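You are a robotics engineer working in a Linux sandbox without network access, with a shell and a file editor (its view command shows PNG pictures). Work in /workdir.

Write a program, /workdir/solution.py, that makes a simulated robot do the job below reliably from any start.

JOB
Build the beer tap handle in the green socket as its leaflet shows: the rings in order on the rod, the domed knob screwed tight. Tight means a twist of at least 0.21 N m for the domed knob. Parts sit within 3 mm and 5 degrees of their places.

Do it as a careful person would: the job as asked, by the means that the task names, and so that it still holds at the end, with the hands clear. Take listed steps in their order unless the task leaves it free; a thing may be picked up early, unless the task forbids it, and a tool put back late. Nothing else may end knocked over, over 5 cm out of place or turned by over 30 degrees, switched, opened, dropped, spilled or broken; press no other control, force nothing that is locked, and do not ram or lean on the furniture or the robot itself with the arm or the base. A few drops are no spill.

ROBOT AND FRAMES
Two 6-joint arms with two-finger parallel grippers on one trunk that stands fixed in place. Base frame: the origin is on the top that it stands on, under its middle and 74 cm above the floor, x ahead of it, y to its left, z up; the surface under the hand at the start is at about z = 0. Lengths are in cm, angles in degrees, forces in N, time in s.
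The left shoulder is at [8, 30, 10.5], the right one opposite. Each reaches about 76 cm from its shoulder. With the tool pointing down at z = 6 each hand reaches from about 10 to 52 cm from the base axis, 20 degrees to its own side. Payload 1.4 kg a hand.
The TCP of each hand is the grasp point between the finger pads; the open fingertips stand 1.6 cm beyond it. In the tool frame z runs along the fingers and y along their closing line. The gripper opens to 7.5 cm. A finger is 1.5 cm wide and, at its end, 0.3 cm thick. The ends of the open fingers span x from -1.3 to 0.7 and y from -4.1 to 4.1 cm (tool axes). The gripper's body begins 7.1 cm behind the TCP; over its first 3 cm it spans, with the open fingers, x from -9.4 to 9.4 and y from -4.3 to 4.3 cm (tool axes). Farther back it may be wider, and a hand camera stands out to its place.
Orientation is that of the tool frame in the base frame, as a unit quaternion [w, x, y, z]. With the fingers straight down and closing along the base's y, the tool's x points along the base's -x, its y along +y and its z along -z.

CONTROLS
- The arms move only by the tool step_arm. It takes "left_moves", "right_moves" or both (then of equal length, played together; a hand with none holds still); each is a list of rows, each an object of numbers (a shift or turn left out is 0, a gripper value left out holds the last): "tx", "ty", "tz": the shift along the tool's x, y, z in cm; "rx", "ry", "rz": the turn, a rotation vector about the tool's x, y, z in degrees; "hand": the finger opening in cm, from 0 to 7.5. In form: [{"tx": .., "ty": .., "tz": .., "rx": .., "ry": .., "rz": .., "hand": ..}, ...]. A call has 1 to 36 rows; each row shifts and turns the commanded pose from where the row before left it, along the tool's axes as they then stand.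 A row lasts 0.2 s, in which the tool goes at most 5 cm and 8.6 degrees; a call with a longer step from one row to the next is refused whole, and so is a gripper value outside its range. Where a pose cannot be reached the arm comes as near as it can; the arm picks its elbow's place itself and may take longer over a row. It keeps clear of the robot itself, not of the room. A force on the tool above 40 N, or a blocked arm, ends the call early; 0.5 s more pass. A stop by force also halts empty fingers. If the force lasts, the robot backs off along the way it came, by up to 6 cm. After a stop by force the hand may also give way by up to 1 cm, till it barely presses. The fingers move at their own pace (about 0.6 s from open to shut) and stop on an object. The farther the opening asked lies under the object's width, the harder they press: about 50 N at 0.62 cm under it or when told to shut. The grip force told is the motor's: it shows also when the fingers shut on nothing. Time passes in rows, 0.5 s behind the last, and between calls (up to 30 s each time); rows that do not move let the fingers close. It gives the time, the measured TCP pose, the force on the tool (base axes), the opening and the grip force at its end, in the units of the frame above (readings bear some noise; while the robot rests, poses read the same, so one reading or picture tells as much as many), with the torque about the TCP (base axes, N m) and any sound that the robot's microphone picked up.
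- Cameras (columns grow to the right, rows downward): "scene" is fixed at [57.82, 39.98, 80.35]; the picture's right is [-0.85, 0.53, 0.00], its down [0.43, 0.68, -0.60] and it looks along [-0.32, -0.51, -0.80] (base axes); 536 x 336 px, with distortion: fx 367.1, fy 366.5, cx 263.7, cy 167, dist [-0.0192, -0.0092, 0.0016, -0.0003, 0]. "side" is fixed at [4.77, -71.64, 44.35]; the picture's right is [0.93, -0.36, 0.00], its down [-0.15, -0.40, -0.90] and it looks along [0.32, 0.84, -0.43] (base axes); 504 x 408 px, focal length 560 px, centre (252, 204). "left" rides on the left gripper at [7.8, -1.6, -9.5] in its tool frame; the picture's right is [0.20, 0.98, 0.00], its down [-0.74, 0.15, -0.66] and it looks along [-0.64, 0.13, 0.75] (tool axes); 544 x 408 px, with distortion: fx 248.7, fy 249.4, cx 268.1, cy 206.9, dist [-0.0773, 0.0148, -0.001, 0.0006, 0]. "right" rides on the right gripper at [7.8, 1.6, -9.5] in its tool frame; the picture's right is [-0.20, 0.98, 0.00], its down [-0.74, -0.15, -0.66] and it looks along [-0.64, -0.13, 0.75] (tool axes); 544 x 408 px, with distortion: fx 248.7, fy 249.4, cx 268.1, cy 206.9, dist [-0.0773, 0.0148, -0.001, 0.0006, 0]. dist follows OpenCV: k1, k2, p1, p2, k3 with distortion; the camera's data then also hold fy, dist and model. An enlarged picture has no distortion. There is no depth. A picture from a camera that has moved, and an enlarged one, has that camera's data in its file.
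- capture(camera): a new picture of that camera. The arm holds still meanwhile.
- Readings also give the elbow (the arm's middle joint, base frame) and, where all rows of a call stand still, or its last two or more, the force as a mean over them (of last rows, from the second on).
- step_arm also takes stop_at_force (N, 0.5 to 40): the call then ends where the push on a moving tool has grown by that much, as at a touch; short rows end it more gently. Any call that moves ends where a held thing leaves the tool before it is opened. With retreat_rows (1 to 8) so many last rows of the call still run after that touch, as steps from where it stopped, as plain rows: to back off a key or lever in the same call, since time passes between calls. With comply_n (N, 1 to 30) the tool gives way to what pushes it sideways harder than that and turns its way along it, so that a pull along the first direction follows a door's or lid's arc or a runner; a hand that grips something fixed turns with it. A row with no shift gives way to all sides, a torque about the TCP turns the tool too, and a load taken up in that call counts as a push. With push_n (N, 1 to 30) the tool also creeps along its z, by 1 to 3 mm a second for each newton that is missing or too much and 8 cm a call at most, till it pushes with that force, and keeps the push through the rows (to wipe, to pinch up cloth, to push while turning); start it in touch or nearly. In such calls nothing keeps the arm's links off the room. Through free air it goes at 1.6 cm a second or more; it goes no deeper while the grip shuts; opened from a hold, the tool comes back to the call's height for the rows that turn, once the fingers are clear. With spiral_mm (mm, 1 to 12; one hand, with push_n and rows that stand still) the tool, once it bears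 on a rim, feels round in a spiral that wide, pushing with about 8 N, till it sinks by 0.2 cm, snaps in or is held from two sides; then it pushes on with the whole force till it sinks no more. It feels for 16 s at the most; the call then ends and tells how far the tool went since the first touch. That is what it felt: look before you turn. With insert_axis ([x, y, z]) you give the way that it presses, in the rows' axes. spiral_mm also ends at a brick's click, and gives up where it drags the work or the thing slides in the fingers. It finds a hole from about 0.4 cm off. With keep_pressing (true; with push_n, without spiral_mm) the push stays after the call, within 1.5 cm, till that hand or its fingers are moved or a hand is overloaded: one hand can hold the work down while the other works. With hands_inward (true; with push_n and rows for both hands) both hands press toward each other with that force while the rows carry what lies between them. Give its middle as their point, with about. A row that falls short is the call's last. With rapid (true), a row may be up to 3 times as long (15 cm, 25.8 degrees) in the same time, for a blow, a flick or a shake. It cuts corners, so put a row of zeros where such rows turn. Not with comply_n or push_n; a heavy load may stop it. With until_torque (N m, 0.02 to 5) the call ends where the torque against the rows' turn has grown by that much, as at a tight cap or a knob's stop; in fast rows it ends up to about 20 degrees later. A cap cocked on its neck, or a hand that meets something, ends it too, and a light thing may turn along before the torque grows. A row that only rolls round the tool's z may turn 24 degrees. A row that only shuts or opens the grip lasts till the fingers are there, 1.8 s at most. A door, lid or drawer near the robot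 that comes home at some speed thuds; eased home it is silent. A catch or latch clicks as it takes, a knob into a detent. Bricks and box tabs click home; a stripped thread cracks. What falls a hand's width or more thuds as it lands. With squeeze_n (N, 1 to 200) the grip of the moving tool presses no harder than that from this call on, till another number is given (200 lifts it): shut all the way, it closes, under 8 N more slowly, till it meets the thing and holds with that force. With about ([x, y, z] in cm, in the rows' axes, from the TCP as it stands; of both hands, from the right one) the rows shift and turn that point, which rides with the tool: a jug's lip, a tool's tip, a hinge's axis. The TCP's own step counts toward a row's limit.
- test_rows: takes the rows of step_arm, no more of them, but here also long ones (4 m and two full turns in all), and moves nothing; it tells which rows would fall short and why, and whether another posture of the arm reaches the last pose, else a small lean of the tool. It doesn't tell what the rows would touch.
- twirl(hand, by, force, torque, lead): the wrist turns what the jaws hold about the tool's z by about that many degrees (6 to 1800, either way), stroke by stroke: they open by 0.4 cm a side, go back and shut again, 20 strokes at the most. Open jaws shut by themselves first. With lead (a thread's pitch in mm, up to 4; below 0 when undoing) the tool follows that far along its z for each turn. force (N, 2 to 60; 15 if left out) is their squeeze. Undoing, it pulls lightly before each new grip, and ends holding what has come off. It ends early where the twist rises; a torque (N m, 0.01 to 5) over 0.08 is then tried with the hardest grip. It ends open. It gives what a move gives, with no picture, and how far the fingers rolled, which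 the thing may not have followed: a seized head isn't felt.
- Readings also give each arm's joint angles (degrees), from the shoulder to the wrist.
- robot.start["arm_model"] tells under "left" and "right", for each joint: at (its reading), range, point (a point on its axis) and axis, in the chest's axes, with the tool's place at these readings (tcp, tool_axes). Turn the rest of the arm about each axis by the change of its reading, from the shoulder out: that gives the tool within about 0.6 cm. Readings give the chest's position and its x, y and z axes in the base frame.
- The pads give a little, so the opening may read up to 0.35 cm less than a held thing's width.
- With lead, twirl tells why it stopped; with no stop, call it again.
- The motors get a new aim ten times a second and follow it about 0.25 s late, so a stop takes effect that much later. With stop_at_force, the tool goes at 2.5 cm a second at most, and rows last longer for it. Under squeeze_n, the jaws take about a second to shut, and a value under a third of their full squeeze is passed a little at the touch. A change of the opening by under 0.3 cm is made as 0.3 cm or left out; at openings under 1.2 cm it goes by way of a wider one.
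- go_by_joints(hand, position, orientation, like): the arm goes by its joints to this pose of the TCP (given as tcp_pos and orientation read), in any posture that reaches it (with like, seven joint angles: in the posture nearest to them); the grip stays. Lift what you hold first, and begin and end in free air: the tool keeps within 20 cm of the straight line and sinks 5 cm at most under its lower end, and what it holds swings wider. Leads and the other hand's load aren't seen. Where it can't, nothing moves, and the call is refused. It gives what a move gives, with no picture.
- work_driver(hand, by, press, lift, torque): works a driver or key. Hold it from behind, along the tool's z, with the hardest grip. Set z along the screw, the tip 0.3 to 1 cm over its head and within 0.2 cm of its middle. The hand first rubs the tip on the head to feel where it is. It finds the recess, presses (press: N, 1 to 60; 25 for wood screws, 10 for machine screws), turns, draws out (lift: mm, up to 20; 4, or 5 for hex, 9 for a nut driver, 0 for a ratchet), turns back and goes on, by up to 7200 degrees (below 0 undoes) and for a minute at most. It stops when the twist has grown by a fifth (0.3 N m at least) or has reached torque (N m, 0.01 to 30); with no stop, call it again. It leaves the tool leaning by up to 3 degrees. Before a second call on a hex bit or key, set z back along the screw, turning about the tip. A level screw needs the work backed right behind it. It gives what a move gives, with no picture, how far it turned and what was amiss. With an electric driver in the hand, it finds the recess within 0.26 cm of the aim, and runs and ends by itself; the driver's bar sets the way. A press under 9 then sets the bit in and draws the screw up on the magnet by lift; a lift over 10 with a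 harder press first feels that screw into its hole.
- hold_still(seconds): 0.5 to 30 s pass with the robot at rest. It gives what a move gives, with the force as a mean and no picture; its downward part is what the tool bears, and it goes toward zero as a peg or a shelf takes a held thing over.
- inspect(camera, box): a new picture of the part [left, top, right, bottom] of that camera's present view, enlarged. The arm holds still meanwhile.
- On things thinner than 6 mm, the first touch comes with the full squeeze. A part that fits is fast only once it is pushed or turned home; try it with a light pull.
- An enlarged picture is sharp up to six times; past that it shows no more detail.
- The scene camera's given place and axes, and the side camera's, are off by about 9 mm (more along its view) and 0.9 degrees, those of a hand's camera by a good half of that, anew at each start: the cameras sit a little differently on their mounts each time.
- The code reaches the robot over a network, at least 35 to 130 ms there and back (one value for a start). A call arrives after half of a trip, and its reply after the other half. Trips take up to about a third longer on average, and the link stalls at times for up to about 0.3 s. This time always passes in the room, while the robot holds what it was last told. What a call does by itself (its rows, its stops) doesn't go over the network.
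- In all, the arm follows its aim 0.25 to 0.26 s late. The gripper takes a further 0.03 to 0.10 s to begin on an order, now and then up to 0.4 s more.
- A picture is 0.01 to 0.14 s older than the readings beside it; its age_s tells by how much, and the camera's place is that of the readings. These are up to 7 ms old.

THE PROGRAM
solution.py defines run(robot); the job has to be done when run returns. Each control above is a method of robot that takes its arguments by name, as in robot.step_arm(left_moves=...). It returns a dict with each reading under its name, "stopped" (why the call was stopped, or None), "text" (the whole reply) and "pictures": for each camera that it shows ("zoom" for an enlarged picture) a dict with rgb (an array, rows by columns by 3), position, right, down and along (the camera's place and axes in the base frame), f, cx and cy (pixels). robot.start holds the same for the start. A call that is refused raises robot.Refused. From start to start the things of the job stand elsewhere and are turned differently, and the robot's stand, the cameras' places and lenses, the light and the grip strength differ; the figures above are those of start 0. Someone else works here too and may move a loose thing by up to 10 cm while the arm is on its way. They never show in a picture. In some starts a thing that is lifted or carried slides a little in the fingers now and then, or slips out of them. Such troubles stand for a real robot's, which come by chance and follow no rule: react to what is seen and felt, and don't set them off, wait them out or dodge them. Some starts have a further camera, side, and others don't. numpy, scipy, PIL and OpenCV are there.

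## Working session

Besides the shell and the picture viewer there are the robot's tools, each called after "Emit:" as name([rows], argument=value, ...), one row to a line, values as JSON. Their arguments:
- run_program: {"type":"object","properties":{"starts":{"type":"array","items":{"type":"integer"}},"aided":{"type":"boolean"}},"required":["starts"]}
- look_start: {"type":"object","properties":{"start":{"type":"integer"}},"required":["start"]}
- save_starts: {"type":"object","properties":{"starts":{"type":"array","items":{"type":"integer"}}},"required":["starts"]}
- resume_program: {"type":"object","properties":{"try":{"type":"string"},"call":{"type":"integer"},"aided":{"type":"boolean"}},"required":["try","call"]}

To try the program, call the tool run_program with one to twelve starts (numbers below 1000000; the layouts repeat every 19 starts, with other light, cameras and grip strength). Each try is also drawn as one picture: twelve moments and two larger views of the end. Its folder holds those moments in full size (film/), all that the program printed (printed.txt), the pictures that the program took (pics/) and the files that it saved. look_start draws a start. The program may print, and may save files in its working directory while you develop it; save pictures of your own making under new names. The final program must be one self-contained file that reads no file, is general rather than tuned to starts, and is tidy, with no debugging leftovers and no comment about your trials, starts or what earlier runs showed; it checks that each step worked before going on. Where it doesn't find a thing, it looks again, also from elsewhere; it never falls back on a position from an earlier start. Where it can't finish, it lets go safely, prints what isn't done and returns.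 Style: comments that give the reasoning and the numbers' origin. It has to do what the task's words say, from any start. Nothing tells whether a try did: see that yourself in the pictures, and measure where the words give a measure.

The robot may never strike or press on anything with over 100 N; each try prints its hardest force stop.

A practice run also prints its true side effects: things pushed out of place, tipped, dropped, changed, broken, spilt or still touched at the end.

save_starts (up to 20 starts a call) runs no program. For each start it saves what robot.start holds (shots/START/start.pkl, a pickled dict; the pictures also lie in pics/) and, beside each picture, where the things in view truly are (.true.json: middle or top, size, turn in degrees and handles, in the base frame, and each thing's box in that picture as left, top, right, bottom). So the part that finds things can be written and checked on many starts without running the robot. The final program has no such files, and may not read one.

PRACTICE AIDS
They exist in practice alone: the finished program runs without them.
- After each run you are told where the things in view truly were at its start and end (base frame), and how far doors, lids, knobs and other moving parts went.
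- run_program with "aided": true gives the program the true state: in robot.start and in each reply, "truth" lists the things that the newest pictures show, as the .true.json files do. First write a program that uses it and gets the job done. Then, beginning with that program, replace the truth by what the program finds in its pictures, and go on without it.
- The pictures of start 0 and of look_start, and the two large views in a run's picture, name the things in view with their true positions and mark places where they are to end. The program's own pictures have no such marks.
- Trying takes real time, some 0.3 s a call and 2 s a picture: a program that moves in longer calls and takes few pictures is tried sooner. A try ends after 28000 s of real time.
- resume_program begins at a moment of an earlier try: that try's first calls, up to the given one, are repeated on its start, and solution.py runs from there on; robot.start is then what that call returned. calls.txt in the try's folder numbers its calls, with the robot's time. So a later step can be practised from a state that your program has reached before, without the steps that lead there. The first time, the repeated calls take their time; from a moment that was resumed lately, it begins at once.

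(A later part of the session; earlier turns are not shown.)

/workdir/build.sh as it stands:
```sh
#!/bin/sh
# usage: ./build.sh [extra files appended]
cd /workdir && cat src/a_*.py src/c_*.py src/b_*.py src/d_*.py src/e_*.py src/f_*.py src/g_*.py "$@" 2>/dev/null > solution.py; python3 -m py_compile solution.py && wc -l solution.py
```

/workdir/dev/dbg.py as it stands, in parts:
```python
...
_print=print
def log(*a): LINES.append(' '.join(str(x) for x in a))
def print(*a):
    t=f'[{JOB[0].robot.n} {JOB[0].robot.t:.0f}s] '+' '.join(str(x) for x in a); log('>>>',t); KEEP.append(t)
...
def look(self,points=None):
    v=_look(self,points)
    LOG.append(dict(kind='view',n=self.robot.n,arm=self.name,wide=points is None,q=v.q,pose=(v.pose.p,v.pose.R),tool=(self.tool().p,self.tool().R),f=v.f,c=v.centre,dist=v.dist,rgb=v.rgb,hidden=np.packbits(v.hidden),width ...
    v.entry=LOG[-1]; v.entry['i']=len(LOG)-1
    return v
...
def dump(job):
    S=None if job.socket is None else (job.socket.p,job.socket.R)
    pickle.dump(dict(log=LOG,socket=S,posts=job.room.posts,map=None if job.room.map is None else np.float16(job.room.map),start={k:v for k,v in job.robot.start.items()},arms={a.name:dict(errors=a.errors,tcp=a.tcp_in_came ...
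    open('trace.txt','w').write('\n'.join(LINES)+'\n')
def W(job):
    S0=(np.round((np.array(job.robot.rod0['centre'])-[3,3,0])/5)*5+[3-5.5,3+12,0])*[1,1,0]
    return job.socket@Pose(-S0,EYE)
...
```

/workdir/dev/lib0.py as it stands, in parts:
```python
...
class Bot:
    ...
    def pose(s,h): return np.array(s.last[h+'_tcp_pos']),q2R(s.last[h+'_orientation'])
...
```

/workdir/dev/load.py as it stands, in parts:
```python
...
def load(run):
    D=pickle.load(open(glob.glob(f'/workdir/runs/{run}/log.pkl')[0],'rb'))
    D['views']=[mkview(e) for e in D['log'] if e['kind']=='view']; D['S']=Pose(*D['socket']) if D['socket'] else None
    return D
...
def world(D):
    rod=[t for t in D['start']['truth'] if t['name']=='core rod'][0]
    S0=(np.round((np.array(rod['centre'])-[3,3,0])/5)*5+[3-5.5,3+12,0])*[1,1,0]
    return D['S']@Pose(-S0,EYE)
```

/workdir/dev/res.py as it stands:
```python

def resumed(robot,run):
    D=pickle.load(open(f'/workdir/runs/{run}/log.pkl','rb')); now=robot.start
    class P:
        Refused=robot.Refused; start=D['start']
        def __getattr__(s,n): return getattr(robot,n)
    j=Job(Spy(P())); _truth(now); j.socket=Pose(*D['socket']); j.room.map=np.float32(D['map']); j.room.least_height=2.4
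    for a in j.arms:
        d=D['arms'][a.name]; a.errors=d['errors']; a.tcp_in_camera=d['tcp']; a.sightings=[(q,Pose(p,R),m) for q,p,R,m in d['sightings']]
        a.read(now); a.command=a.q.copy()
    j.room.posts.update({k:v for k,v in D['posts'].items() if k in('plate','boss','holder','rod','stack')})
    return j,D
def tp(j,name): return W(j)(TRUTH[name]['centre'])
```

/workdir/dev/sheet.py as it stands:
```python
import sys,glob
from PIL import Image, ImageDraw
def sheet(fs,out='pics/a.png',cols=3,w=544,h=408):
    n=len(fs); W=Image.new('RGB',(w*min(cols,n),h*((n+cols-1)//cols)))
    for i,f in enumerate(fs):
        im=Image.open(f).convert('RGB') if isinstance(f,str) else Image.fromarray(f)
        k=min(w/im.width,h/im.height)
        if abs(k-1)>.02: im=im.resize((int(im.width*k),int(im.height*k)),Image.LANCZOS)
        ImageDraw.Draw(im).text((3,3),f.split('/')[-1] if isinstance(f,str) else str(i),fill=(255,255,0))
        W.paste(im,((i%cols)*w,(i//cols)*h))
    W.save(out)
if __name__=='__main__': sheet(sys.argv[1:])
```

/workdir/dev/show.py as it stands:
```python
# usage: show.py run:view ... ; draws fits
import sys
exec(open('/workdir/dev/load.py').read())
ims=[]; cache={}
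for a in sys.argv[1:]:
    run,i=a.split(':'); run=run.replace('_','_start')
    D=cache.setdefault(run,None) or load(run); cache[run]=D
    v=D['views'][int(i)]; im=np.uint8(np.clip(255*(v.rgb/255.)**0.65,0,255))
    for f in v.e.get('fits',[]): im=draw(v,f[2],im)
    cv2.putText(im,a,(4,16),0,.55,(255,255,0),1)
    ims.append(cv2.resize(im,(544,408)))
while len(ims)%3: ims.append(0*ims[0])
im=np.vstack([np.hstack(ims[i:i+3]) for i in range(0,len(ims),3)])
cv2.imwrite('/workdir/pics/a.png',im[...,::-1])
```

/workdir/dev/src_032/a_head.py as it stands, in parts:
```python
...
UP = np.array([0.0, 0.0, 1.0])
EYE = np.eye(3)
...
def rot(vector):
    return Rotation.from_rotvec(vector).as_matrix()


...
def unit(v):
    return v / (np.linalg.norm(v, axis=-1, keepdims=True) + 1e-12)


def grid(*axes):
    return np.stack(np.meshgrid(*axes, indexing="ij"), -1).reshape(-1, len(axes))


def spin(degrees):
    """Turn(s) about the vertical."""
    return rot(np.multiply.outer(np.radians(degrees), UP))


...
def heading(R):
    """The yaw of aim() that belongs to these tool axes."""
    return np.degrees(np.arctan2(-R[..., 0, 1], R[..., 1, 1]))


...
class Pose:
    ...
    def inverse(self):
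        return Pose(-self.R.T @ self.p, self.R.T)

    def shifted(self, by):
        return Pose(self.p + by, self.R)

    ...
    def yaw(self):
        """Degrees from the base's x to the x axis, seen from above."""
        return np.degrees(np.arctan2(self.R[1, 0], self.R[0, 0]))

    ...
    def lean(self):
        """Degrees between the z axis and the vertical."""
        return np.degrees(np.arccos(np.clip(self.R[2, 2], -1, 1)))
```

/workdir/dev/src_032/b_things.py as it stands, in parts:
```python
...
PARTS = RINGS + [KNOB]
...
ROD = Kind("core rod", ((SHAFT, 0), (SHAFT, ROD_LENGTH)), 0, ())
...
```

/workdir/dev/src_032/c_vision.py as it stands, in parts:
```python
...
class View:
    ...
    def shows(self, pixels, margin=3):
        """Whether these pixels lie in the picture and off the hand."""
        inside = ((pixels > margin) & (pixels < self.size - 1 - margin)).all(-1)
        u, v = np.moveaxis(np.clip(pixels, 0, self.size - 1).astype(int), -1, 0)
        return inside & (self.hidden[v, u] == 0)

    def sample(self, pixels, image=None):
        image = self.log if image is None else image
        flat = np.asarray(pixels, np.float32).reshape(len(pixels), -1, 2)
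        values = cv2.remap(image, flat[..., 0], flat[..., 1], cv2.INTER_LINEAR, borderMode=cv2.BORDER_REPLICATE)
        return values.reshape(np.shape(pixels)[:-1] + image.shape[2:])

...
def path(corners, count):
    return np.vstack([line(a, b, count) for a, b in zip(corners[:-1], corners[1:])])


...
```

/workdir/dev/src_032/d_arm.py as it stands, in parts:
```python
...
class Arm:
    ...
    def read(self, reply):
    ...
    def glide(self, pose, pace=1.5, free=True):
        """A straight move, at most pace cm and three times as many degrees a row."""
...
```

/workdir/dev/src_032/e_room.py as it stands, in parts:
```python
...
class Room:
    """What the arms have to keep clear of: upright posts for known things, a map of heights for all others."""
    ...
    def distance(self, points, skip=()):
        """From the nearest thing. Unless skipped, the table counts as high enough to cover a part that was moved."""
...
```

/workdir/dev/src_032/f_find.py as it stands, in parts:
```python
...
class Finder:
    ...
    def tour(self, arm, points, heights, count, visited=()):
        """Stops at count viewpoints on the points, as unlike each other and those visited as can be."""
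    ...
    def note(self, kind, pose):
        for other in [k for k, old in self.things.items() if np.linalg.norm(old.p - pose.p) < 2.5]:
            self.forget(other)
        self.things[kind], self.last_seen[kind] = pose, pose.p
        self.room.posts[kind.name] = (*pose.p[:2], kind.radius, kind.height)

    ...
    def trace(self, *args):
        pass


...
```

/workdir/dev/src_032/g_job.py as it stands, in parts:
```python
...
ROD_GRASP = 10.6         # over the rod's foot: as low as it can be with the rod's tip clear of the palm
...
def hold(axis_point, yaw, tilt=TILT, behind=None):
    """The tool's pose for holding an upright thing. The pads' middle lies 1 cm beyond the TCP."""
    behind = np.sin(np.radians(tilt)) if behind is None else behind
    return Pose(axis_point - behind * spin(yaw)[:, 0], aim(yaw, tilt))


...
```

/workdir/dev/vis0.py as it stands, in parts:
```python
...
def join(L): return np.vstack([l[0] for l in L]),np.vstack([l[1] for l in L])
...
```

View /workdir/runs/032_start103/film.png

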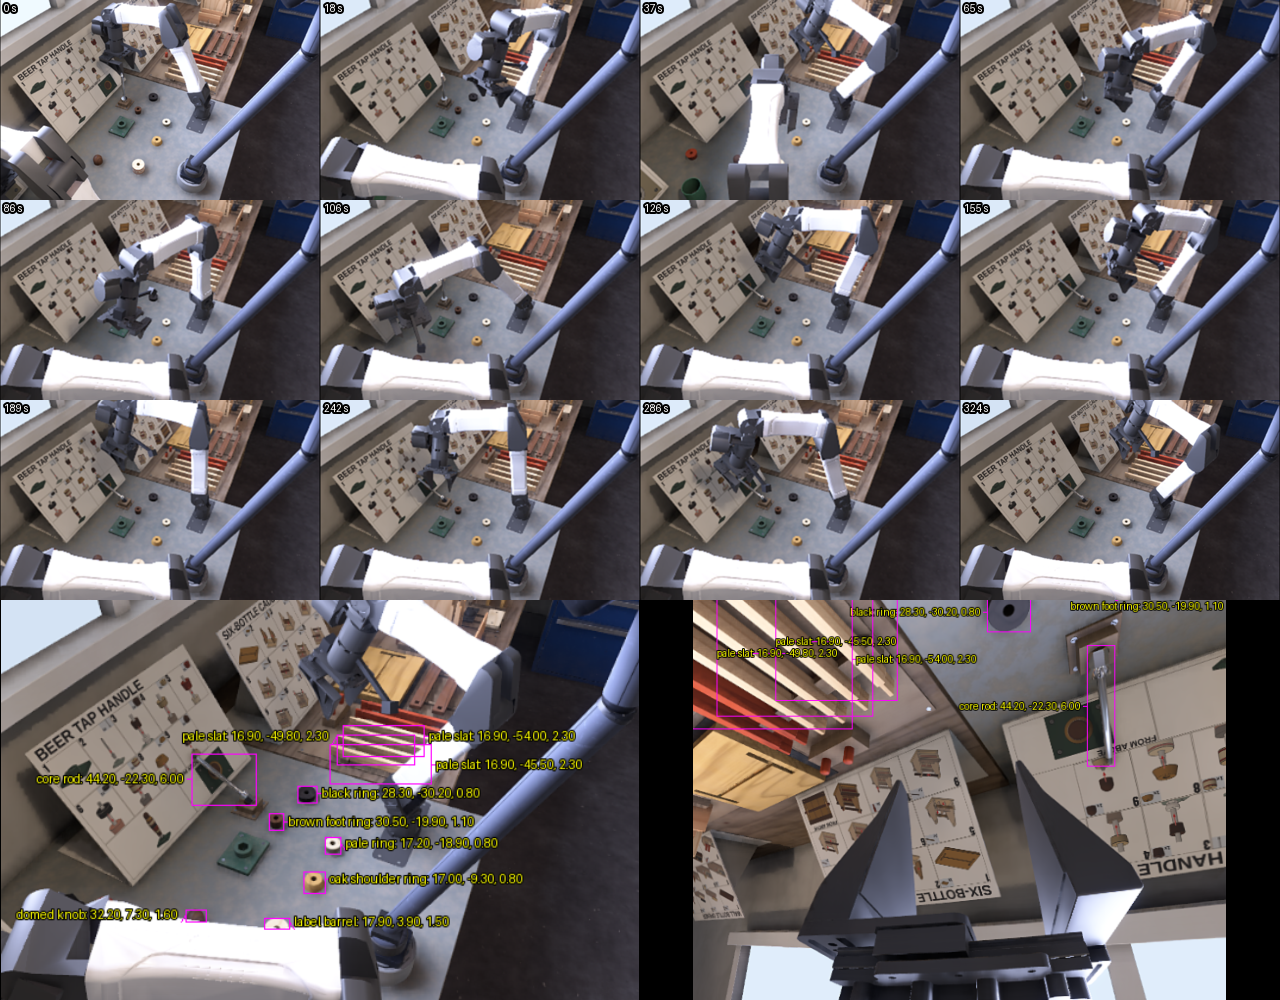

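```bash
cd /workdir && python3 dev/show.py 032_99:40 032_99:41 032_99:42 032_99:43 032_99:44 032_99:45; sed -n 98,106p runs/032_start103/calls.txt | cut -c1-400
```

```text
98 112.4 s step_arm
99 112.4 s inspect
100 114.2 s step_arm
101 115.8 s step_arm
102 116.5 s step_arm
103 119.3 s step_arm
104 120.3 s step_arm
105 121.1 s step_arm
106 122.6 s step_arm
```

View /workdir/pics/a.png

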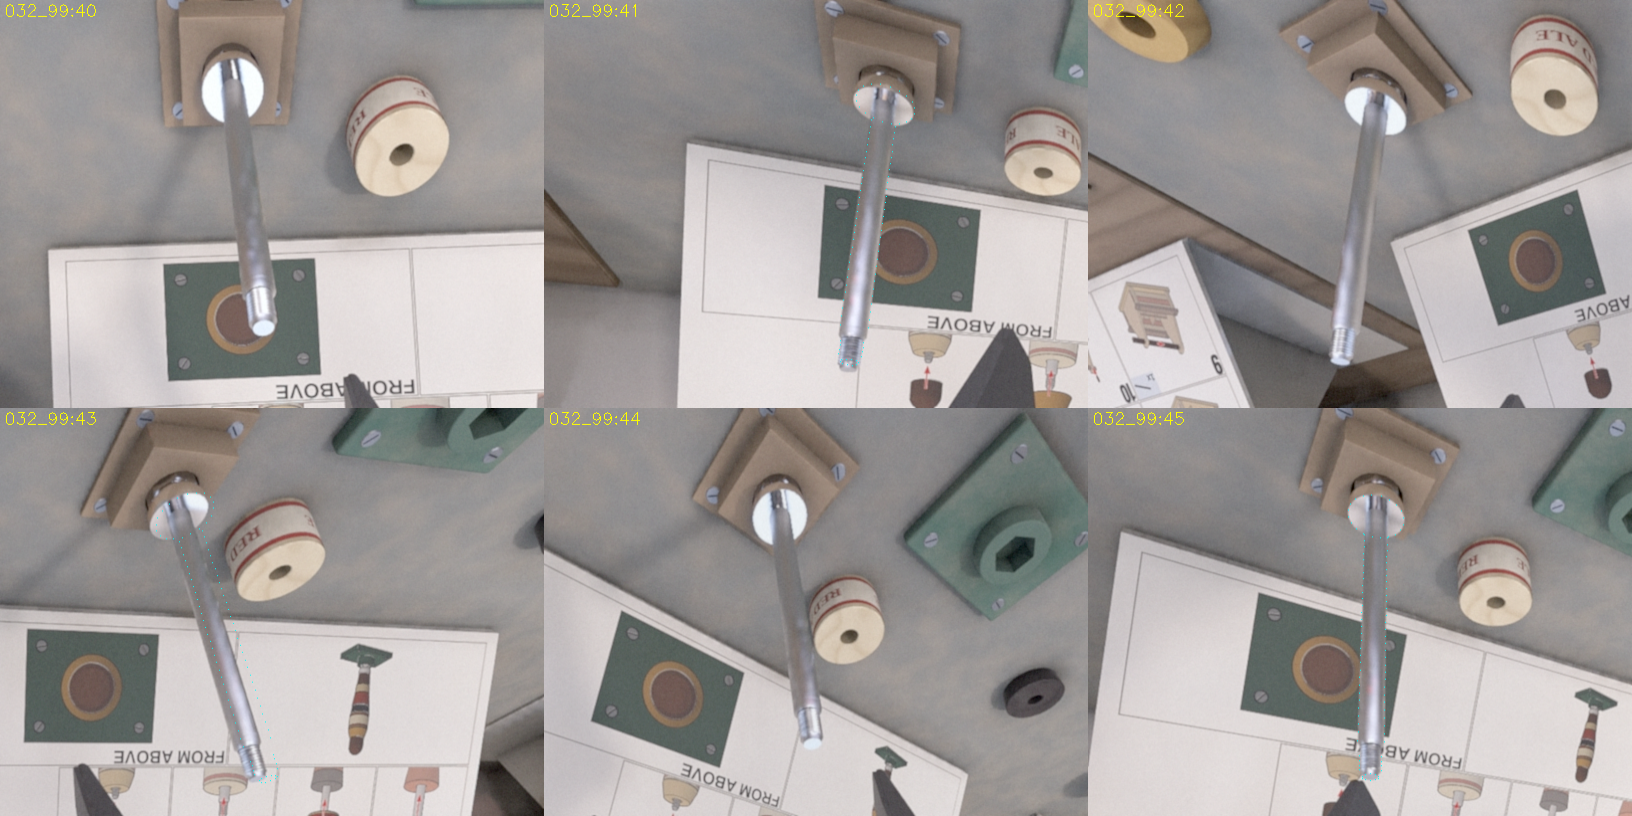

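```bash
cd /workdir && cat > dev/t46.py <<'EOF'
exec(open('/workdir/dev/load.py').read())
import re,os
n=0
for d in sorted(glob.glob('runs/0[23]*_start*')):
    if not os.path.exists(d+'/trace.txt') or int(d[5:8])<20: continue
    T=open(d+'/trace.txt').read()
    if 'take_rod' not in T or 'calibrate' not in T: continue
    n+=1
    L=[l[:110] for l in T.split('\n') if l.startswith('>>>') and 'Trouble' in l and ('left the' in l or 'not seen in the f' in l or 'sliding' in l)]
    D=pickle.load(open(d+'/log.pkl','rb')); out=[]
    for e in D['log']:
        for f in e.get('fits',[]):
            if f[0] in('in hand','foot') and f[4]>.55 and 'tool' in e:
                tool=Pose(*e['tool']); p=Pose(*f[3]); dz=(p.p-tool.p)@p.R[:,2]
                if f[0]=='foot' and abs(dz)>.5 or f[0]=='in hand' and not -2.3<dz<-1.0: out.append((e['i'],f[1][:5] or 'rod',round(float(dz),1)))
    if L or out: print(d,L[:2],out[:8])
print(n)
EOF
python3 dev/t46.py; python3 - <<'EOF'
import pickle
D=pickle.load(open('/workdir/runs/032_start103/log.pkl','rb'))
print(D['log'][-1]['truth']['core rod'])
EOF
```

```text
runs/020_start22 ['>>> [318 313s] Trouble with the oak shoulder ring: the right arm stopped short: stopped in row 4 (right hand):'] []
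runs/024_start53 [] [(100, 'domed', -2.5)]
runs/025_start44 [] [(66, 'red c', -2.5), (67, 'red c', -2.4)]
runs/025_start60 ['>>> [346 390s] Trouble with the oak shoulder ring: the right arm stopped short: stopped in row 3 (right hand):', '>>> [381 434s] Trouble with the oak shoulder ring: the right arm stopped short: stopped in row 4 (right hand):'] []
runs/028_start77 ['>>> [333 372s] Trouble with the oak shoulder ring: the oak shoulder ring is not seen in the fingers.'] []
runs/028_start78 ['>>> [392 370s] Trouble with the label barrel: the label barrel is not seen in the fingers.'] []
runs/028_start79 [] [(56, 'rod', 0.5), (60, 'rod', 0.6), (61, 'rod', 0.6), (63, 'rod', 0.6), (79, 'rod', 0.8), (85, 'rod', 1.0), (86, 'rod', 0.9)]
runs/028_start80 ['>>> [320 342s] Trouble with the oak shoulder ring: the oak shoulder ring is not seen in the fingers.', '>>> [353 385s] Trouble with the oak shoulder ring: the oak shoulder ring is not seen in the fingers.'] [(68, 'label', -2.6)]
runs/028_start83 ['>>> [331 369s] Trouble with the oak shoulder ring: the oak shoulder ring is not seen in the fingers.'] []
runs/028_start88 ['>>> [334 374s] Trouble with the oak shoulder ring: the oak shoulder ring is not seen in the fingers.'] []
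runs/028_start89 ['>>> [353 372s] Trouble with the oak shoulder ring: the oak shoulder ring is not seen in the fingers.'] []
runs/028_start90 ['>>> [388 457s] Trouble with the oak shoulder ring: the oak shoulder ring is not seen in the fingers.'] []
runs/030_start77 ['>>> [303 333s] Trouble with the oak shoulder ring: the right arm stopped short: stopped in row 5 (right hand):'] []
runs/030_start79 [] [(61, 'pale ', -2.3)]
runs/030_start96 ['>>> [338 337s] Trouble with the oak shoulder ring: the right arm stopped short: stopped in row 5 (right hand):'] []
runs/032_start103 ['>>> [103 119s] Trouble with the core rod: the right arm stopped short: stopped in row 9 (right hand): the held'] []
runs/032_start106 ['>>> [333 365s] Trouble with the oak shoulder ring: the right arm stopped short: stopped in row 5 (right hand):'] []
runs/032_start97 [] [(69, 'label', -3.2), (70, 'label', -3.3)]
57
{'name': 'core rod', 'centre': [44.2, -22.3, 6.0], 'size': [2.5, 2.5, 16.4], 'yaw': -68.0, 'tilt': 60, 'foot_top_z': [0.4, 11.6]}
```

```bash
cd /workdir && cat > dev/t47.py <<'EOF'
exec(open('/workdir/dev/load.py').read())
for d,name in [('024_start53','domed'),('025_start44','red'),('028_start80','label'),('030_start79','pale'),('032_start97','label'),('028_start78','label')]:
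    D=pickle.load(open('runs/'+d+'/log.pkl','rb'))
    for e in D['log']:
        for f in e.get('fits',[]):
            if f[0]=='in hand' and f[1].startswith(name):
                tool=Pose(*e['tool']); p=Pose(*f[3]); t=e['truth'][f[1]]
                print(d,e['i'],e['n'],round(f[4],2),'toolz %.1f'%tool.p[2],'dz %.2f'%(p.p-tool.p)[2],'lean %.0f'%p.lean(),'true dz %.2f'%(t['centre'][2]-t['size'][2]/2-tool.p[2]),t['tilt'],e['width'])
# all: true dz at each in-hand view
import os
for d in sorted(glob.glob('runs/0[23]*_start*')):
    if not os.path.exists(d+'/trace.txt') or int(d[5:8])<20: continue
    if 'calibrate' not in open(d+'/trace.txt').read(): continue
    D=pickle.load(open(d+'/log.pkl','rb')); prev=None
    for e in D['log']:
        for f in e.get('fits',[]):
            if f[0]=='in hand' and 'tool' in e and f[1] in e['truth']:
                tool=Pose(*e['tool']); t=e['truth'][f[1]]; dz=t['centre'][2]-t['size'][2]/2-tool.p[2]
                if prev and prev[0]==f[1] and tool.p[2]>15 and abs(dz-prev[1])>.45: print('carry',d,e['i'],f[1],prev[1],dz)
                if tool.p[2]<15 and dz<-2.45: print('lift',d,e['i'],f[1],dz,t['tilt'])
                prev=f[1],dz
EOF
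python3 dev/t47.py
```

```text
024_start53 100 396 0.83 toolz 5.2 dz -2.53 lean 1 true dz -0.32 2 3.05
024_start53 102 418 0.84 toolz 5.6 dz -1.95 lean 0 true dz -1.92 1 3.05
024_start53 103 420 0.91 toolz 21.5 dz -1.94 lean 0 true dz -1.90 1 3.05
025_start44 66 212 0.85 toolz 6.1 dz -2.45 lean 1 true dz -2.43 1 3.7
025_start44 67 214 0.93 toolz 21.9 dz -2.45 lean 0 true dz -2.38 0 3.7
028_start80 67 279 0.83 toolz 6.1 dz -2.18 lean 0 true dz -2.28 0 4.05
028_start80 68 281 0.57 toolz 22.0 dz -2.57 lean 5 true dz -2.55 2 4.02
030_start79 61 165 0.75 toolz 6.3 dz -2.32 lean 1 true dz -2.25 1 3.06
030_start79 62 167 0.83 toolz 22.1 dz -2.26 lean 2 true dz -2.36 0 3.06
032_start97 69 280 0.72 toolz 5.8 dz -3.20 lean 2 true dz -3.32 1 4.09
032_start97 70 282 0.85 toolz 22.9 dz -3.32 lean 1 true dz -3.46 1 4.09
028_start78 108 381 0.58 toolz 5.7 dz -2.23 lean 21 true dz -1.98 1 4.11
028_start78 109 383 0.48 toolz 21.9 dz -2.05 lean 0 true dz -1.70 20 4.11
028_start78 110 392 0.39 toolz 21.6 dz -1.83 lean 6 true dz -1.70 20 4.11
028_start78 113 416 0.79 toolz 6.0 dz -1.78 lean 1 true dz -1.88 0 4.05
028_start78 114 418 0.87 toolz 21.4 dz -1.83 lean 1 true dz -1.76 1 4.05
lift runs/028_start77 68 oak shoulder ring -6.283216611849992 0
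lift runs/028_start80 71 oak shoulder ring -6.0500262917218395 0
lift runs/028_start80 82 oak shoulder ring -6.3808334150978725 0
lift runs/028_start80 91 oak shoulder ring -6.1819757829504365 0
lift runs/028_start80 102 oak shoulder ring -6.180436500453567 0
lift runs/028_start80 112 oak shoulder ring -6.094802418586274 0
lift runs/028_start80 120 oak shoulder ring -6.038805648346063 0
lift runs/028_start88 89 oak shoulder ring -6.075029863004991 0
lift runs/028_start90 76 oak shoulder ring -6.369952453617627 0
carry runs/028_start90 77 oak shoulder ring -6.369952453617627 -20.048082754187366
lift runs/032_start97 69 label barrel -3.3197861126202906 1
```

```bash
cd /workdir && for s in 97 98 100 101 102 104 105 107; do echo $s $(grep -m1 "raise_rod" runs/032_start$s/trace.txt) $(grep -m1 " foot " runs/032_start$s/trace.txt | cut -c1-40); done
cat > dev/exp14.py <<'EOF'

import os
def drop(j,rng):
    a=j.right
    # throw the rod down near the holder or the socket, with a small lean
    base=(j.holder.p if rng.random()<.6 else j.socket.p)+np.r_[rng.normal(0,1.2,2),0]
    grip=j.held[2]; yaw=(a.tool()@grip).yaw()
    P=Pose(base+4*UP,rot(np.r_[rng.normal(0,.08,2),0])@spin(yaw))@grip.inverse()
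    a.glide(P,1.0); a.grip(6.5); j.held=None; a.load=a.load[:0]
    now=a.tool(); a.glide(now.shifted(2*UP-6*spin(heading(now.R))[:,0]),2); j.robot.hold_still(seconds=3)
    return base
def setup(robot):
    run=open('/workdir/dev/which').read().strip()
    j,D=resumed(robot,run); a=j.right
    j.holder=Pose(np.r_[D['posts']['holder'][:2],0],EYE); j.room.posts.pop('stack',None)
    j.room.posts['rod']=(*j.holder.p[:2],1,17)
    for t in D['start']['truth']:
        for k in PARTS:
            if k.name==t['name']: j.note(k,Pose(W(j)(t['centre'])*[1,1,0],EYE))
    a.width=robot.start['right_gripper_width']
    j.held=a,ROD,hold(ROD_GRASP*UP,0).inverse()
    return j,run
def run(robot):
    j,name=setup(robot); a=j.right; rng=np.random.default_rng(int(name.split('start')[1]))
    try:
        if name.endswith('103'): base=j.holder.p; j.held=None; a.grip(6.5); now=a.tool(); a.glide(now.shifted(2*UP-6*spin(heading(now.R))[:,0]),2)
        else: base=drop(j,rng)
        j.room.posts['rod']=(*base[:2],16,11)
        for _ in j.tour(a,base+grid([-8,8],[-8,8],[1]),(18,23),8): v=a.look(); v.entry['base']=base
    except Exception: KEEP.append(traceback.format_exc()[-700:])
    dump(j); _print('\n'.join(KEEP),TRUTH['core rod'])
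EOF
./build.sh dev/dbg.py dev/res.py dev/exp14.py; echo 032_start103 > dev/which
```

```text
97 [79 88s] -- raise_rod [81 v41 r] foot 0.84 lean 2.2 yaw -38 a
98 [85 92s] -- raise_rod [87 v44 r] foot 0.88 lean 1.1 yaw -43 a
100 [137 153s] -- raise_rod [139 v83 r] foot 0.90 lean 0.4 yaw -41
101 [92 101s] -- raise_rod [94 v49 r] foot 0.74 lean 0.6 yaw -36 a
102 [88 92s] -- raise_rod [90 v49 r] foot 0.93 lean 0.4 yaw -42 a
104 [98 106s] -- raise_rod [100 v54 r] foot 0.94 lean 0.8 yaw 15 a
105 [86 106s] -- raise_rod [88 v47 r] foot 0.85 lean 1.0 yaw -39 a
107 [89 95s] -- raise_rod [91 v50 r] foot 0.90 lean 0.3 yaw 20 at
1771 solution.py
```

Emit:
resume_program(try="032_start103", call=103, aided=true)

```text
start 103: the program ran to its end; ended at 139 s after 18 calls; force stops 0; side effects: none; picture: runs/033_start103/film.png
truly, at the start (base frame, cm): core rod middle [38.0, -22.0, 8.6], turned -70.0 degrees; brown foot ring middle [30.5, -19.9, 1.1], turned -110.0 degrees; pale ring middle [17.2, -18.9, 0.8], turned 57.0 degrees; red cone ring middle [48.1, 12.4, 1.2], turned 92.0 degrees; black ring middle [28.3, -30.2, 0.8], turned -145.0 degrees; label barrel middle [17.9, 3.9, 1.5], turned -54.0 degrees; oak shoulder ring middle [17.0, -9.3, 0.8], turned 127.0 degrees; domed knob middle [32.2, 7.3, 1.6], turned 6.0 degrees; wide green sleeve middle [36.5, 24.0, 3.8], turned 90.0 degrees; red sleeve middle [29.5, 33.0, 3.8], turned 90.0 degrees; clamp washer middle [32.5, 46.0, 10.7], turned 90.0 degrees; black thumb nut middle [32.5, 46.0, 12.5], turned -90.0 degrees; worn sleeve middle [32.5, 46.0, 6.2], turned 90.0 degrees; leaflet middle [55.9, -15.7, 13.3], turned -93.0 degrees; leaflet middle [56.9, 46.0, 13.3], turned -90.0 degrees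; pale slat middle [16.9, -45.5, 2.3], turned 0.0 degrees
truly, at the end (base frame, cm): core rod middle [44.2, -22.3, 6.0], turned -68.0 degrees; brown foot ring middle [30.5, -19.9, 1.1], turned -110.0 degrees; pale ring middle [17.2, -18.9, 0.8], turned 57.0 degrees; red cone ring middle [48.1, 12.4, 1.2], turned 92.0 degrees; black ring middle [28.3, -30.2, 0.8], turned -145.0 degrees; label barrel middle [17.9, 3.9, 1.5], turned -54.0 degrees; oak shoulder ring middle [17.0, -9.3, 0.8], turned 127.0 degrees; domed knob middle [32.2, 7.3, 1.6], turned 6.0 degrees; black thumb nut middle [32.5, 46.0, 12.5], turned -90.0 degrees; clamp washer middle [32.5, 46.0, 10.7], turned 90.0 degrees; worn sleeve middle [32.5, 46.0, 6.2], turned 90.0 degrees; red sleeve middle [29.5, 33.0, 3.8], turned 90.0 degrees; pale slat middle [16.9, -45.5, 2.3], turned 0.0 degrees; pale slat middle [16.9, -49.8, 2.3], turned 0.0 degrees; pale slat middle [16.9, -54.0, 2.3], turned 0.0 degrees; handle peg middle [34.0, -58.3, 3.2], turned -90.0 degrees
 {'name': 'core rod', 'centre': [44.2, -22.3, 6.0], 'size': [2.5, 2.5, 16.4], 'yaw': -68.0, 'tilt': 60, 'foot_top_z': [0.4, 11.6]}
```

```bash
cd /workdir && echo 032_start97 > dev/which
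```

```text
(no output)
```

Emit:
resume_program(try="032_start97", call=81, aided=true)

```text
start 97: the program ran to its end; ended at 116 s after 20 calls; force stops 0; side effects: none; picture: runs/034_start97/film.png
truly, at the start (base frame, cm): core rod middle [38.0, -22.0, 8.6], turned -70.0 degrees; brown foot ring middle [20.4, -12.1, 1.1], turned 127.0 degrees; pale ring middle [28.6, -25.6, 0.8], turned 122.0 degrees; red cone ring middle [35.9, 11.0, 1.2], turned 153.0 degrees; black ring middle [20.7, -20.1, 0.8], turned 113.0 degrees; label barrel middle [41.9, -6.7, 1.5], turned -32.0 degrees; oak shoulder ring middle [18.9, 1.1, 0.8], turned -123.0 degrees; domed knob middle [31.2, 3.0, 1.6], turned -37.0 degrees; wide green sleeve middle [36.5, 24.0, 3.8], turned 90.0 degrees; red sleeve middle [29.5, 33.0, 3.8], turned 90.0 degrees; black thumb nut middle [32.5, 46.0, 12.5], turned -90.0 degrees; clamp washer middle [32.5, 46.0, 10.7], turned 90.0 degrees; worn sleeve middle [32.5, 46.0, 6.2], turned 90.0 degrees; leaflet middle [56.9, 46.0, 13.3], turned -90.0 degrees; pale slat middle [16.9, -45.5, 2.3], turned 0.0 degrees; handle peg middle [34.0, -58.3, 3.2], turned -90.0 degrees
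truly, at the end (base frame, cm): core rod middle [24.2, -7.6, 1.5], turned 95.0 degrees; brown foot ring middle [26.7, -19.1, 1.1], turned 126.0 degrees; pale ring middle [28.6, -25.6, 0.8], turned 122.0 degrees; red cone ring middle [35.9, 11.0, 1.2], turned 153.0 degrees; black ring middle [20.7, -20.1, 0.8], turned 113.0 degrees; label barrel middle [41.9, -6.7, 1.5], turned -32.0 degrees; oak shoulder ring middle [18.9, 1.1, 0.8], turned -123.0 degrees; domed knob middle [31.2, 3.0, 1.6], turned -37.0 degrees; black thumb nut middle [32.5, 46.0, 12.5], turned -90.0 degrees; clamp washer middle [32.5, 46.0, 10.7], turned 90.0 degrees; red sleeve middle [29.5, 33.0, 3.8], turned 90.0 degrees; worn sleeve middle [32.5, 46.0, 6.2], turned 90.0 degrees; wide green sleeve middle [36.5, 24.0, 3.8], turned 90.0 degrees; pale slat middle [16.9, -45.5, 2.3], turned 0.0 degrees; pale slat middle [16.9, -49.8, 2.3], turned 0.0 degrees; handle peg middle [34.0, -58.3, 3.2], turned -90.0 degrees
 {'name': 'core rod', 'centre': [24.2, -7.6, 1.5], 'size': [2.5, 2.5, 16.4], 'yaw': 95.0, 'tilt': 98, 'foot_top_z': [-1.0, 4.1]}
```

```bash
cd /workdir && echo 032_start100 > dev/which
```

```text
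(no output)
```

Emit:
resume_program(try="032_start100", call=139, aided=true)

```text
start 100: the program ran to its end; ended at 184 s after 20 calls; force stops 0; side effects: none; picture: runs/035_start100/film.png
truly, at the start (base frame, cm): core rod middle [43.0, -26.8, 8.6], turned -74.0 degrees; brown foot ring middle [14.1, -23.7, 1.1], turned -120.0 degrees; pale ring middle [39.8, -34.9, 0.8], turned 119.0 degrees; red cone ring middle [47.6, -2.6, 1.2], turned 55.0 degrees; black ring middle [22.0, -20.2, 0.8], turned -109.0 degrees; label barrel middle [32.0, 0.5, 1.5], turned 171.0 degrees; oak shoulder ring middle [48.3, -29.1, 0.8], turned -97.0 degrees; domed knob middle [47.3, -17.3, 1.6], turned -35.0 degrees; red sleeve middle [34.5, 28.0, 3.8], turned 90.0 degrees; black thumb nut middle [37.5, 41.0, 12.5], turned -90.0 degrees; clamp washer middle [37.5, 41.0, 10.7], turned 90.0 degrees; worn sleeve middle [37.5, 41.0, 6.2], turned 90.0 degrees; wide green sleeve middle [41.5, 19.0, 3.8], turned 90.0 degrees; leaflet middle [61.9, 41.0, 13.3], turned -90.0 degrees; leaflet middle [62.4, -17.5, 13.3], turned -90.0 degrees; pale slat middle [21.9, -50.6, 2.3], turned 0.0 degrees
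truly, at the end (base frame, cm): core rod middle [30.5, -19.3, 2.0], turned -55.0 degrees; brown foot ring middle [14.1, -23.7, 1.1], turned -120.0 degrees; pale ring middle [39.8, -34.9, 0.8], turned 119.0 degrees; red cone ring middle [47.6, -2.6, 1.2], turned 55.0 degrees; black ring middle [22.0, -20.2, 0.8], turned -109.0 degrees; label barrel middle [32.0, 0.5, 1.5], turned 171.0 degrees; oak shoulder ring middle [48.3, -29.1, 0.8], turned -97.0 degrees; domed knob middle [47.3, -17.3, 1.6], turned -35.0 degrees; black thumb nut middle [37.5, 41.0, 12.5], turned -90.0 degrees; clamp washer middle [37.5, 41.0, 10.7], turned 90.0 degrees; worn sleeve middle [37.5, 41.0, 6.2], turned 90.0 degrees; red sleeve middle [34.5, 28.0, 3.8], turned 90.0 degrees; pale slat middle [21.9, -50.6, 2.3], turned 0.0 degrees; wide green sleeve middle [41.5, 19.0, 3.8], turned 90.0 degrees; pale slat middle [21.9, -54.8, 2.3], turned 0.0 degrees; pale slat middle [21.9, -59.0, 2.3], turned 0.0 degrees
 {'name': 'core rod', 'centre': [30.5, -19.3, 2.0], 'size': [2.5, 2.5, 16.4], 'yaw': -55.0, 'tilt': 102, 'foot_top_z': [-1.3, 5.4]}
```

```bash
cd /workdir && echo 032_start105 > dev/which
```

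```text
(no output)
```

Emit:
resume_program(try="032_start105", call=88, aided=true)

```text
start 105: the program ran to its end; ended at 136 s after 20 calls; force stops 0; side effects: none; picture: runs/036_start105/film.png
truly, at the start (base frame, cm): core rod middle [43.0, -17.0, 8.6], turned -70.0 degrees; brown foot ring middle [31.4, -12.8, 1.1], turned 75.0 degrees; pale ring middle [23.0, -25.6, 0.8], turned 41.0 degrees; red cone ring middle [23.8, 5.4, 1.2], turned -137.0 degrees; black ring middle [30.7, -30.7, 0.8], turned -123.0 degrees; label barrel middle [36.4, 5.7, 1.5], turned -54.0 degrees; oak shoulder ring middle [32.1, -23.2, 0.8], turned -88.0 degrees; domed knob middle [24.1, -9.7, 1.6], turned 137.0 degrees; wide green sleeve middle [41.5, 29.0, 3.8], turned 90.0 degrees; red sleeve middle [34.5, 38.0, 3.8], turned 90.0 degrees; black thumb nut middle [37.5, 51.0, 12.5], turned -90.0 degrees; clamp washer middle [37.5, 51.0, 10.7], turned 90.0 degrees; worn sleeve middle [37.5, 51.0, 6.2], turned 90.0 degrees; pale slat middle [21.9, -40.6, 2.3], turned 0.0 degrees; handle peg middle [39.0, -53.3, 3.2], turned -90.0 degrees; pale slat middle [21.9, -44.8, 2.3], turned 0.0 degrees
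truly, at the end (base frame, cm): core rod middle [39.1, -2.4, 9.2], turned -70.0 degrees; brown foot ring middle [31.4, -12.8, 1.1], turned 75.0 degrees; pale ring middle [23.0, -25.6, 0.8], turned 41.0 degrees; red cone ring middle [23.8, 5.4, 1.2], turned -137.0 degrees; black ring middle [30.7, -30.7, 0.8], turned -123.0 degrees; label barrel middle [36.4, 5.7, 1.5], turned -54.0 degrees; oak shoulder ring middle [32.1, -23.2, 0.8], turned -88.0 degrees; domed knob middle [24.1, -9.7, 1.6], turned 137.0 degrees; red sleeve middle [34.5, 38.0, 3.8], turned 90.0 degrees; black thumb nut middle [37.5, 51.0, 12.5], turned -90.0 degrees; clamp washer middle [37.5, 51.0, 10.7], turned 90.0 degrees; worn sleeve middle [37.5, 51.0, 6.2], turned 90.0 degrees; wide green sleeve middle [41.5, 29.0, 3.8], turned 90.0 degrees; handle peg middle [39.0, -53.3, 3.2], turned -90.0 degrees; pale slat middle [21.9, -40.6, 2.3], turned 0.0 degrees; pale slat middle [21.9, -44.8, 2.3], turned 0.0 degrees
 {'name': 'core rod', 'centre': [39.1, -2.4, 9.2], 'size': [2.5, 2.5, 16.4], 'yaw': -70.0, 'tilt': 0, 'foot_top_z': [1.0, 17.4]}
```

```bash
cd /workdir && python3 dev/show.py 033_103:0 033_103:3 033_103:6 034_97:0 034_97:3 034_97:6 035_100:0 035_100:3 035_100:6 036_105:0 036_105:3 036_105:6
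```

```text
(no output)
```

View /workdir/pics/a.png

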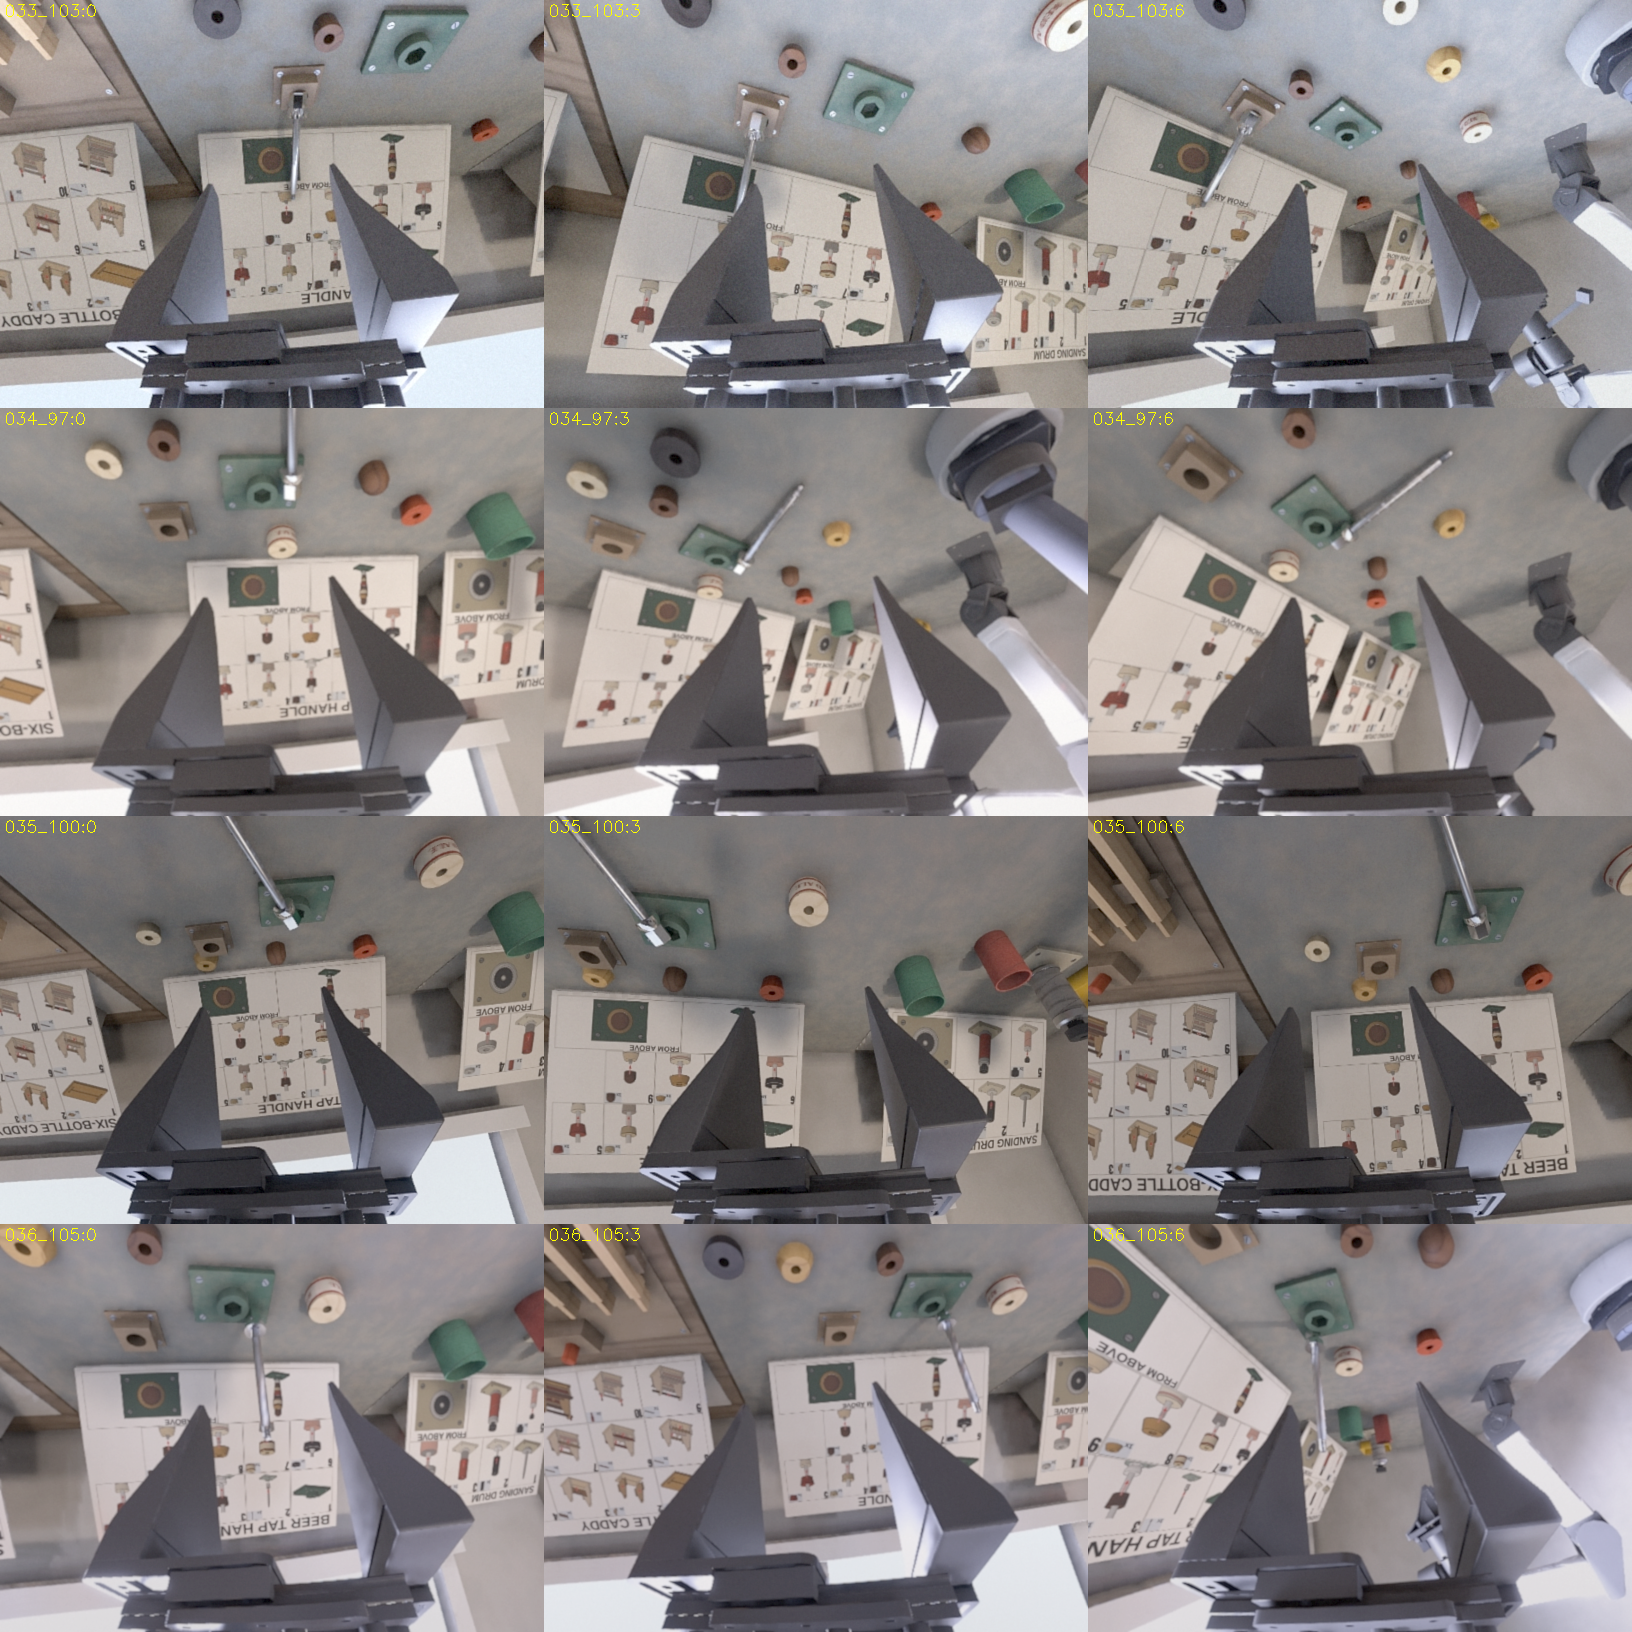

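```bash
cd /workdir && cat > dev/t48.py <<'EOF'
exec(open('/workdir/dev/load.py').read())
def edge_field(log, blur):
    gx, gy = (cv2.Sobel(log, cv2.CV_32F, *order) / 4 for order in ((1, 0), (0, 1)))
    field = np.dstack([(gx * gx - gy * gy).sum(2), 2 * (gx * gy).sum(2)])
    field /= np.linalg.norm(field, axis=2, keepdims=True) + 0.08 ** 2
    return cv2.GaussianBlur(field, (0, 0), blur)
def planes(view, field, points):
    pixels = view.pixels(points)
    f = view.sample(pixels, field); ang = np.arctan2(f[...,1], f[...,0]) / 2
    along = np.stack([-np.sin(ang), np.cos(ang), 0*ang], -1) @ view.pose.R.T
    return unit(np.cross(points - view.pose.p, along)), np.linalg.norm(f, axis=-1), view.shows(pixels)
def lines(views, cells, room, count=6):
    fields=[edge_field(v.log,2.0) for v in views]
    n,s,shown=map(np.array,zip(*[planes(v,f,cells) for v,f in zip(views,fields)]))
    T=np.einsum('v...,v...i,v...j->...ij',s*shown,n,n); d=np.linalg.eigh(T)[1][...,0]
    def support(n,s,shown,d): return (s*shown*np.exp(-((n*d).sum(-1)/.12)**2)).sum(0)/(shown.sum(0)+1.5)
    sc=support(n,s,shown,d)*(room.distance(cells,['table',*room.posts])>0)
    best=np.argsort(-sc.ravel())[:4000]; p=cells.reshape(-1,3)[best]; d=d.reshape(-1,3)[best]
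    t=np.arange(-16,16.1,.5); P=p[:,None]+t[:,None]*d[:,None]
    n,s,shown=map(np.array,zip(*[planes(v,f,P) for v,f in zip(views,fields)]))
    S=support(n,s,shown,d[:,None])-5*(P[...,2]<-.5)
    S=ndimage.uniform_filter1d(S,33,1,mode='constant')
    mid=p+t[S.argmax(1)][:,None]*d; S=S.max(1); out=[]
    while len(out)<count:
        i=S.argmax(); out.append((mid[i],d[i],S[i])); S[np.linalg.norm(np.cross(mid-mid[i],d[i]),axis=1)<1.5]=-1
    return out
if __name__=='__main__':
  for run in ['033_start103','034_start97','035_start100','036_start105']:
    D=load(run); V=D['views']; base=V[0].e['base']; Wd=None
    class R: pass
    room=Room([]) if 0 else Room.__new__(Room); room.posts=D['posts']; room.map=np.float32(D['map']); room.least_height=2.4
    D0=pickle.load(open(f'runs/032_{run[4:]}/log.pkl','rb')); D0['S']=D['S']; Wd=world(D0)
    tr=Wd(V[-1].e['truth']['core rod']['centre'])
    cells=(base+grid(np.arange(-18,18,.5),np.arange(-18,18,.5),np.arange(.7,14,.5))).reshape(72,-1,3)
    for sub in (V[:4],V[4:],V[::2]):
        t=time.time(); L=lines(sub,cells,room)
        print(run,'%.1fs'%(time.time()-t),[('%.2f'%s,'%.1f'%np.linalg.norm(m-tr),'%.1f'%np.linalg.norm(np.cross(m-tr,d))) for m,d,s in L])
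EOF
python3 dev/t48.py
```

```text
033_start103 0.6s [('0.54', '10.3', '2.7'), ('0.52', '12.5', '5.2'), ('0.51', '19.6', '19.2'), ('0.50', '6.2', '1.5'), ('0.49', '13.5', '3.7'), ('0.47', '1.9', '0.5')]
033_start103 0.5s [('0.52', '17.0', '4.4'), ('0.49', '16.6', '3.2'), ('0.43', '14.0', '3.3'), ('0.40', '7.4', '5.8'), ('0.38', '13.2', '13.2'), ('0.36', '15.4', '14.4')]
033_start103 0.5s [('0.51', '14.3', '5.3'), ('0.49', '12.9', '4.3'), ('0.47', '20.1', '18.5'), ('0.46', '21.1', '21.0'), ('0.45', '16.7', '3.3'), ('0.44', '16.9', '7.8')]
034_start97 0.5s [('0.51', '20.4', '14.5'), ('0.49', '16.5', '14.5'), ('0.48', '12.1', '1.9'), ('0.47', '26.9', '20.1'), ('0.47', '25.3', '13.8'), ('0.46', '25.1', '13.4')]
034_start97 0.5s [('0.50', '29.4', '22.0'), ('0.50', '27.6', '18.9'), ('0.49', '23.5', '22.7'), ('0.47', '22.8', '22.5'), ('0.45', '32.9', '24.5'), ('0.45', '25.8', '17.2')]
034_start97 0.5s [('0.52', '25.4', '17.8'), ('0.51', '25.1', '18.9'), ('0.49', '26.4', '18.5'), ('0.48', '28.6', '16.9'), ('0.48', '22.8', '19.6'), ('0.45', '22.6', '22.5')]
035_start100 0.5s [('0.54', '19.4', '10.9'), ('0.51', '28.4', '15.7'), ('0.51', '30.8', '17.1'), ('0.50', '21.2', '13.9'), ('0.50', '23.6', '18.2'), ('0.50', '20.2', '11.2')]
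035_start100 0.5s [('0.46', '22.3', '20.6'), ('0.46', '23.3', '22.2'), ('0.45', '19.1', '15.4'), ('0.43', '23.7', '19.7'), ('0.40', '22.2', '16.1'), ('0.39', '0.2', '0.1')]
035_start100 0.5s [('0.46', '22.5', '20.8'), ('0.43', '23.1', '21.6'), ('0.42', '24.0', '13.9'), ('0.42', '19.6', '19.5'), ('0.41', '18.5', '17.3'), ('0.41', '19.3', '10.8')]
036_start105 0.5s [('0.54', '19.9', '14.5'), ('0.50', '13.3', '1.0'), ('0.49', '18.1', '13.6'), ('0.49', '9.8', '7.9'), ('0.46', '15.4', '5.1'), ('0.45', '16.8', '3.8')]
036_start105 0.5s [('0.50', '15.1', '13.7'), ('0.48', '25.4', '10.2'), ('0.48', '24.1', '11.0'), ('0.48', '22.5', '7.7'), ('0.46', '24.4', '10.3'), ('0.44', '15.2', '4.3')]
036_start105 0.5s [('0.51', '16.2', '14.5'), ('0.45', '14.7', '12.3'), ('0.43', '22.9', '20.6'), ('0.40', '16.3', '14.0'), ('0.39', '21.7', '17.1'), ('0.38', '16.7', '11.1')]
```

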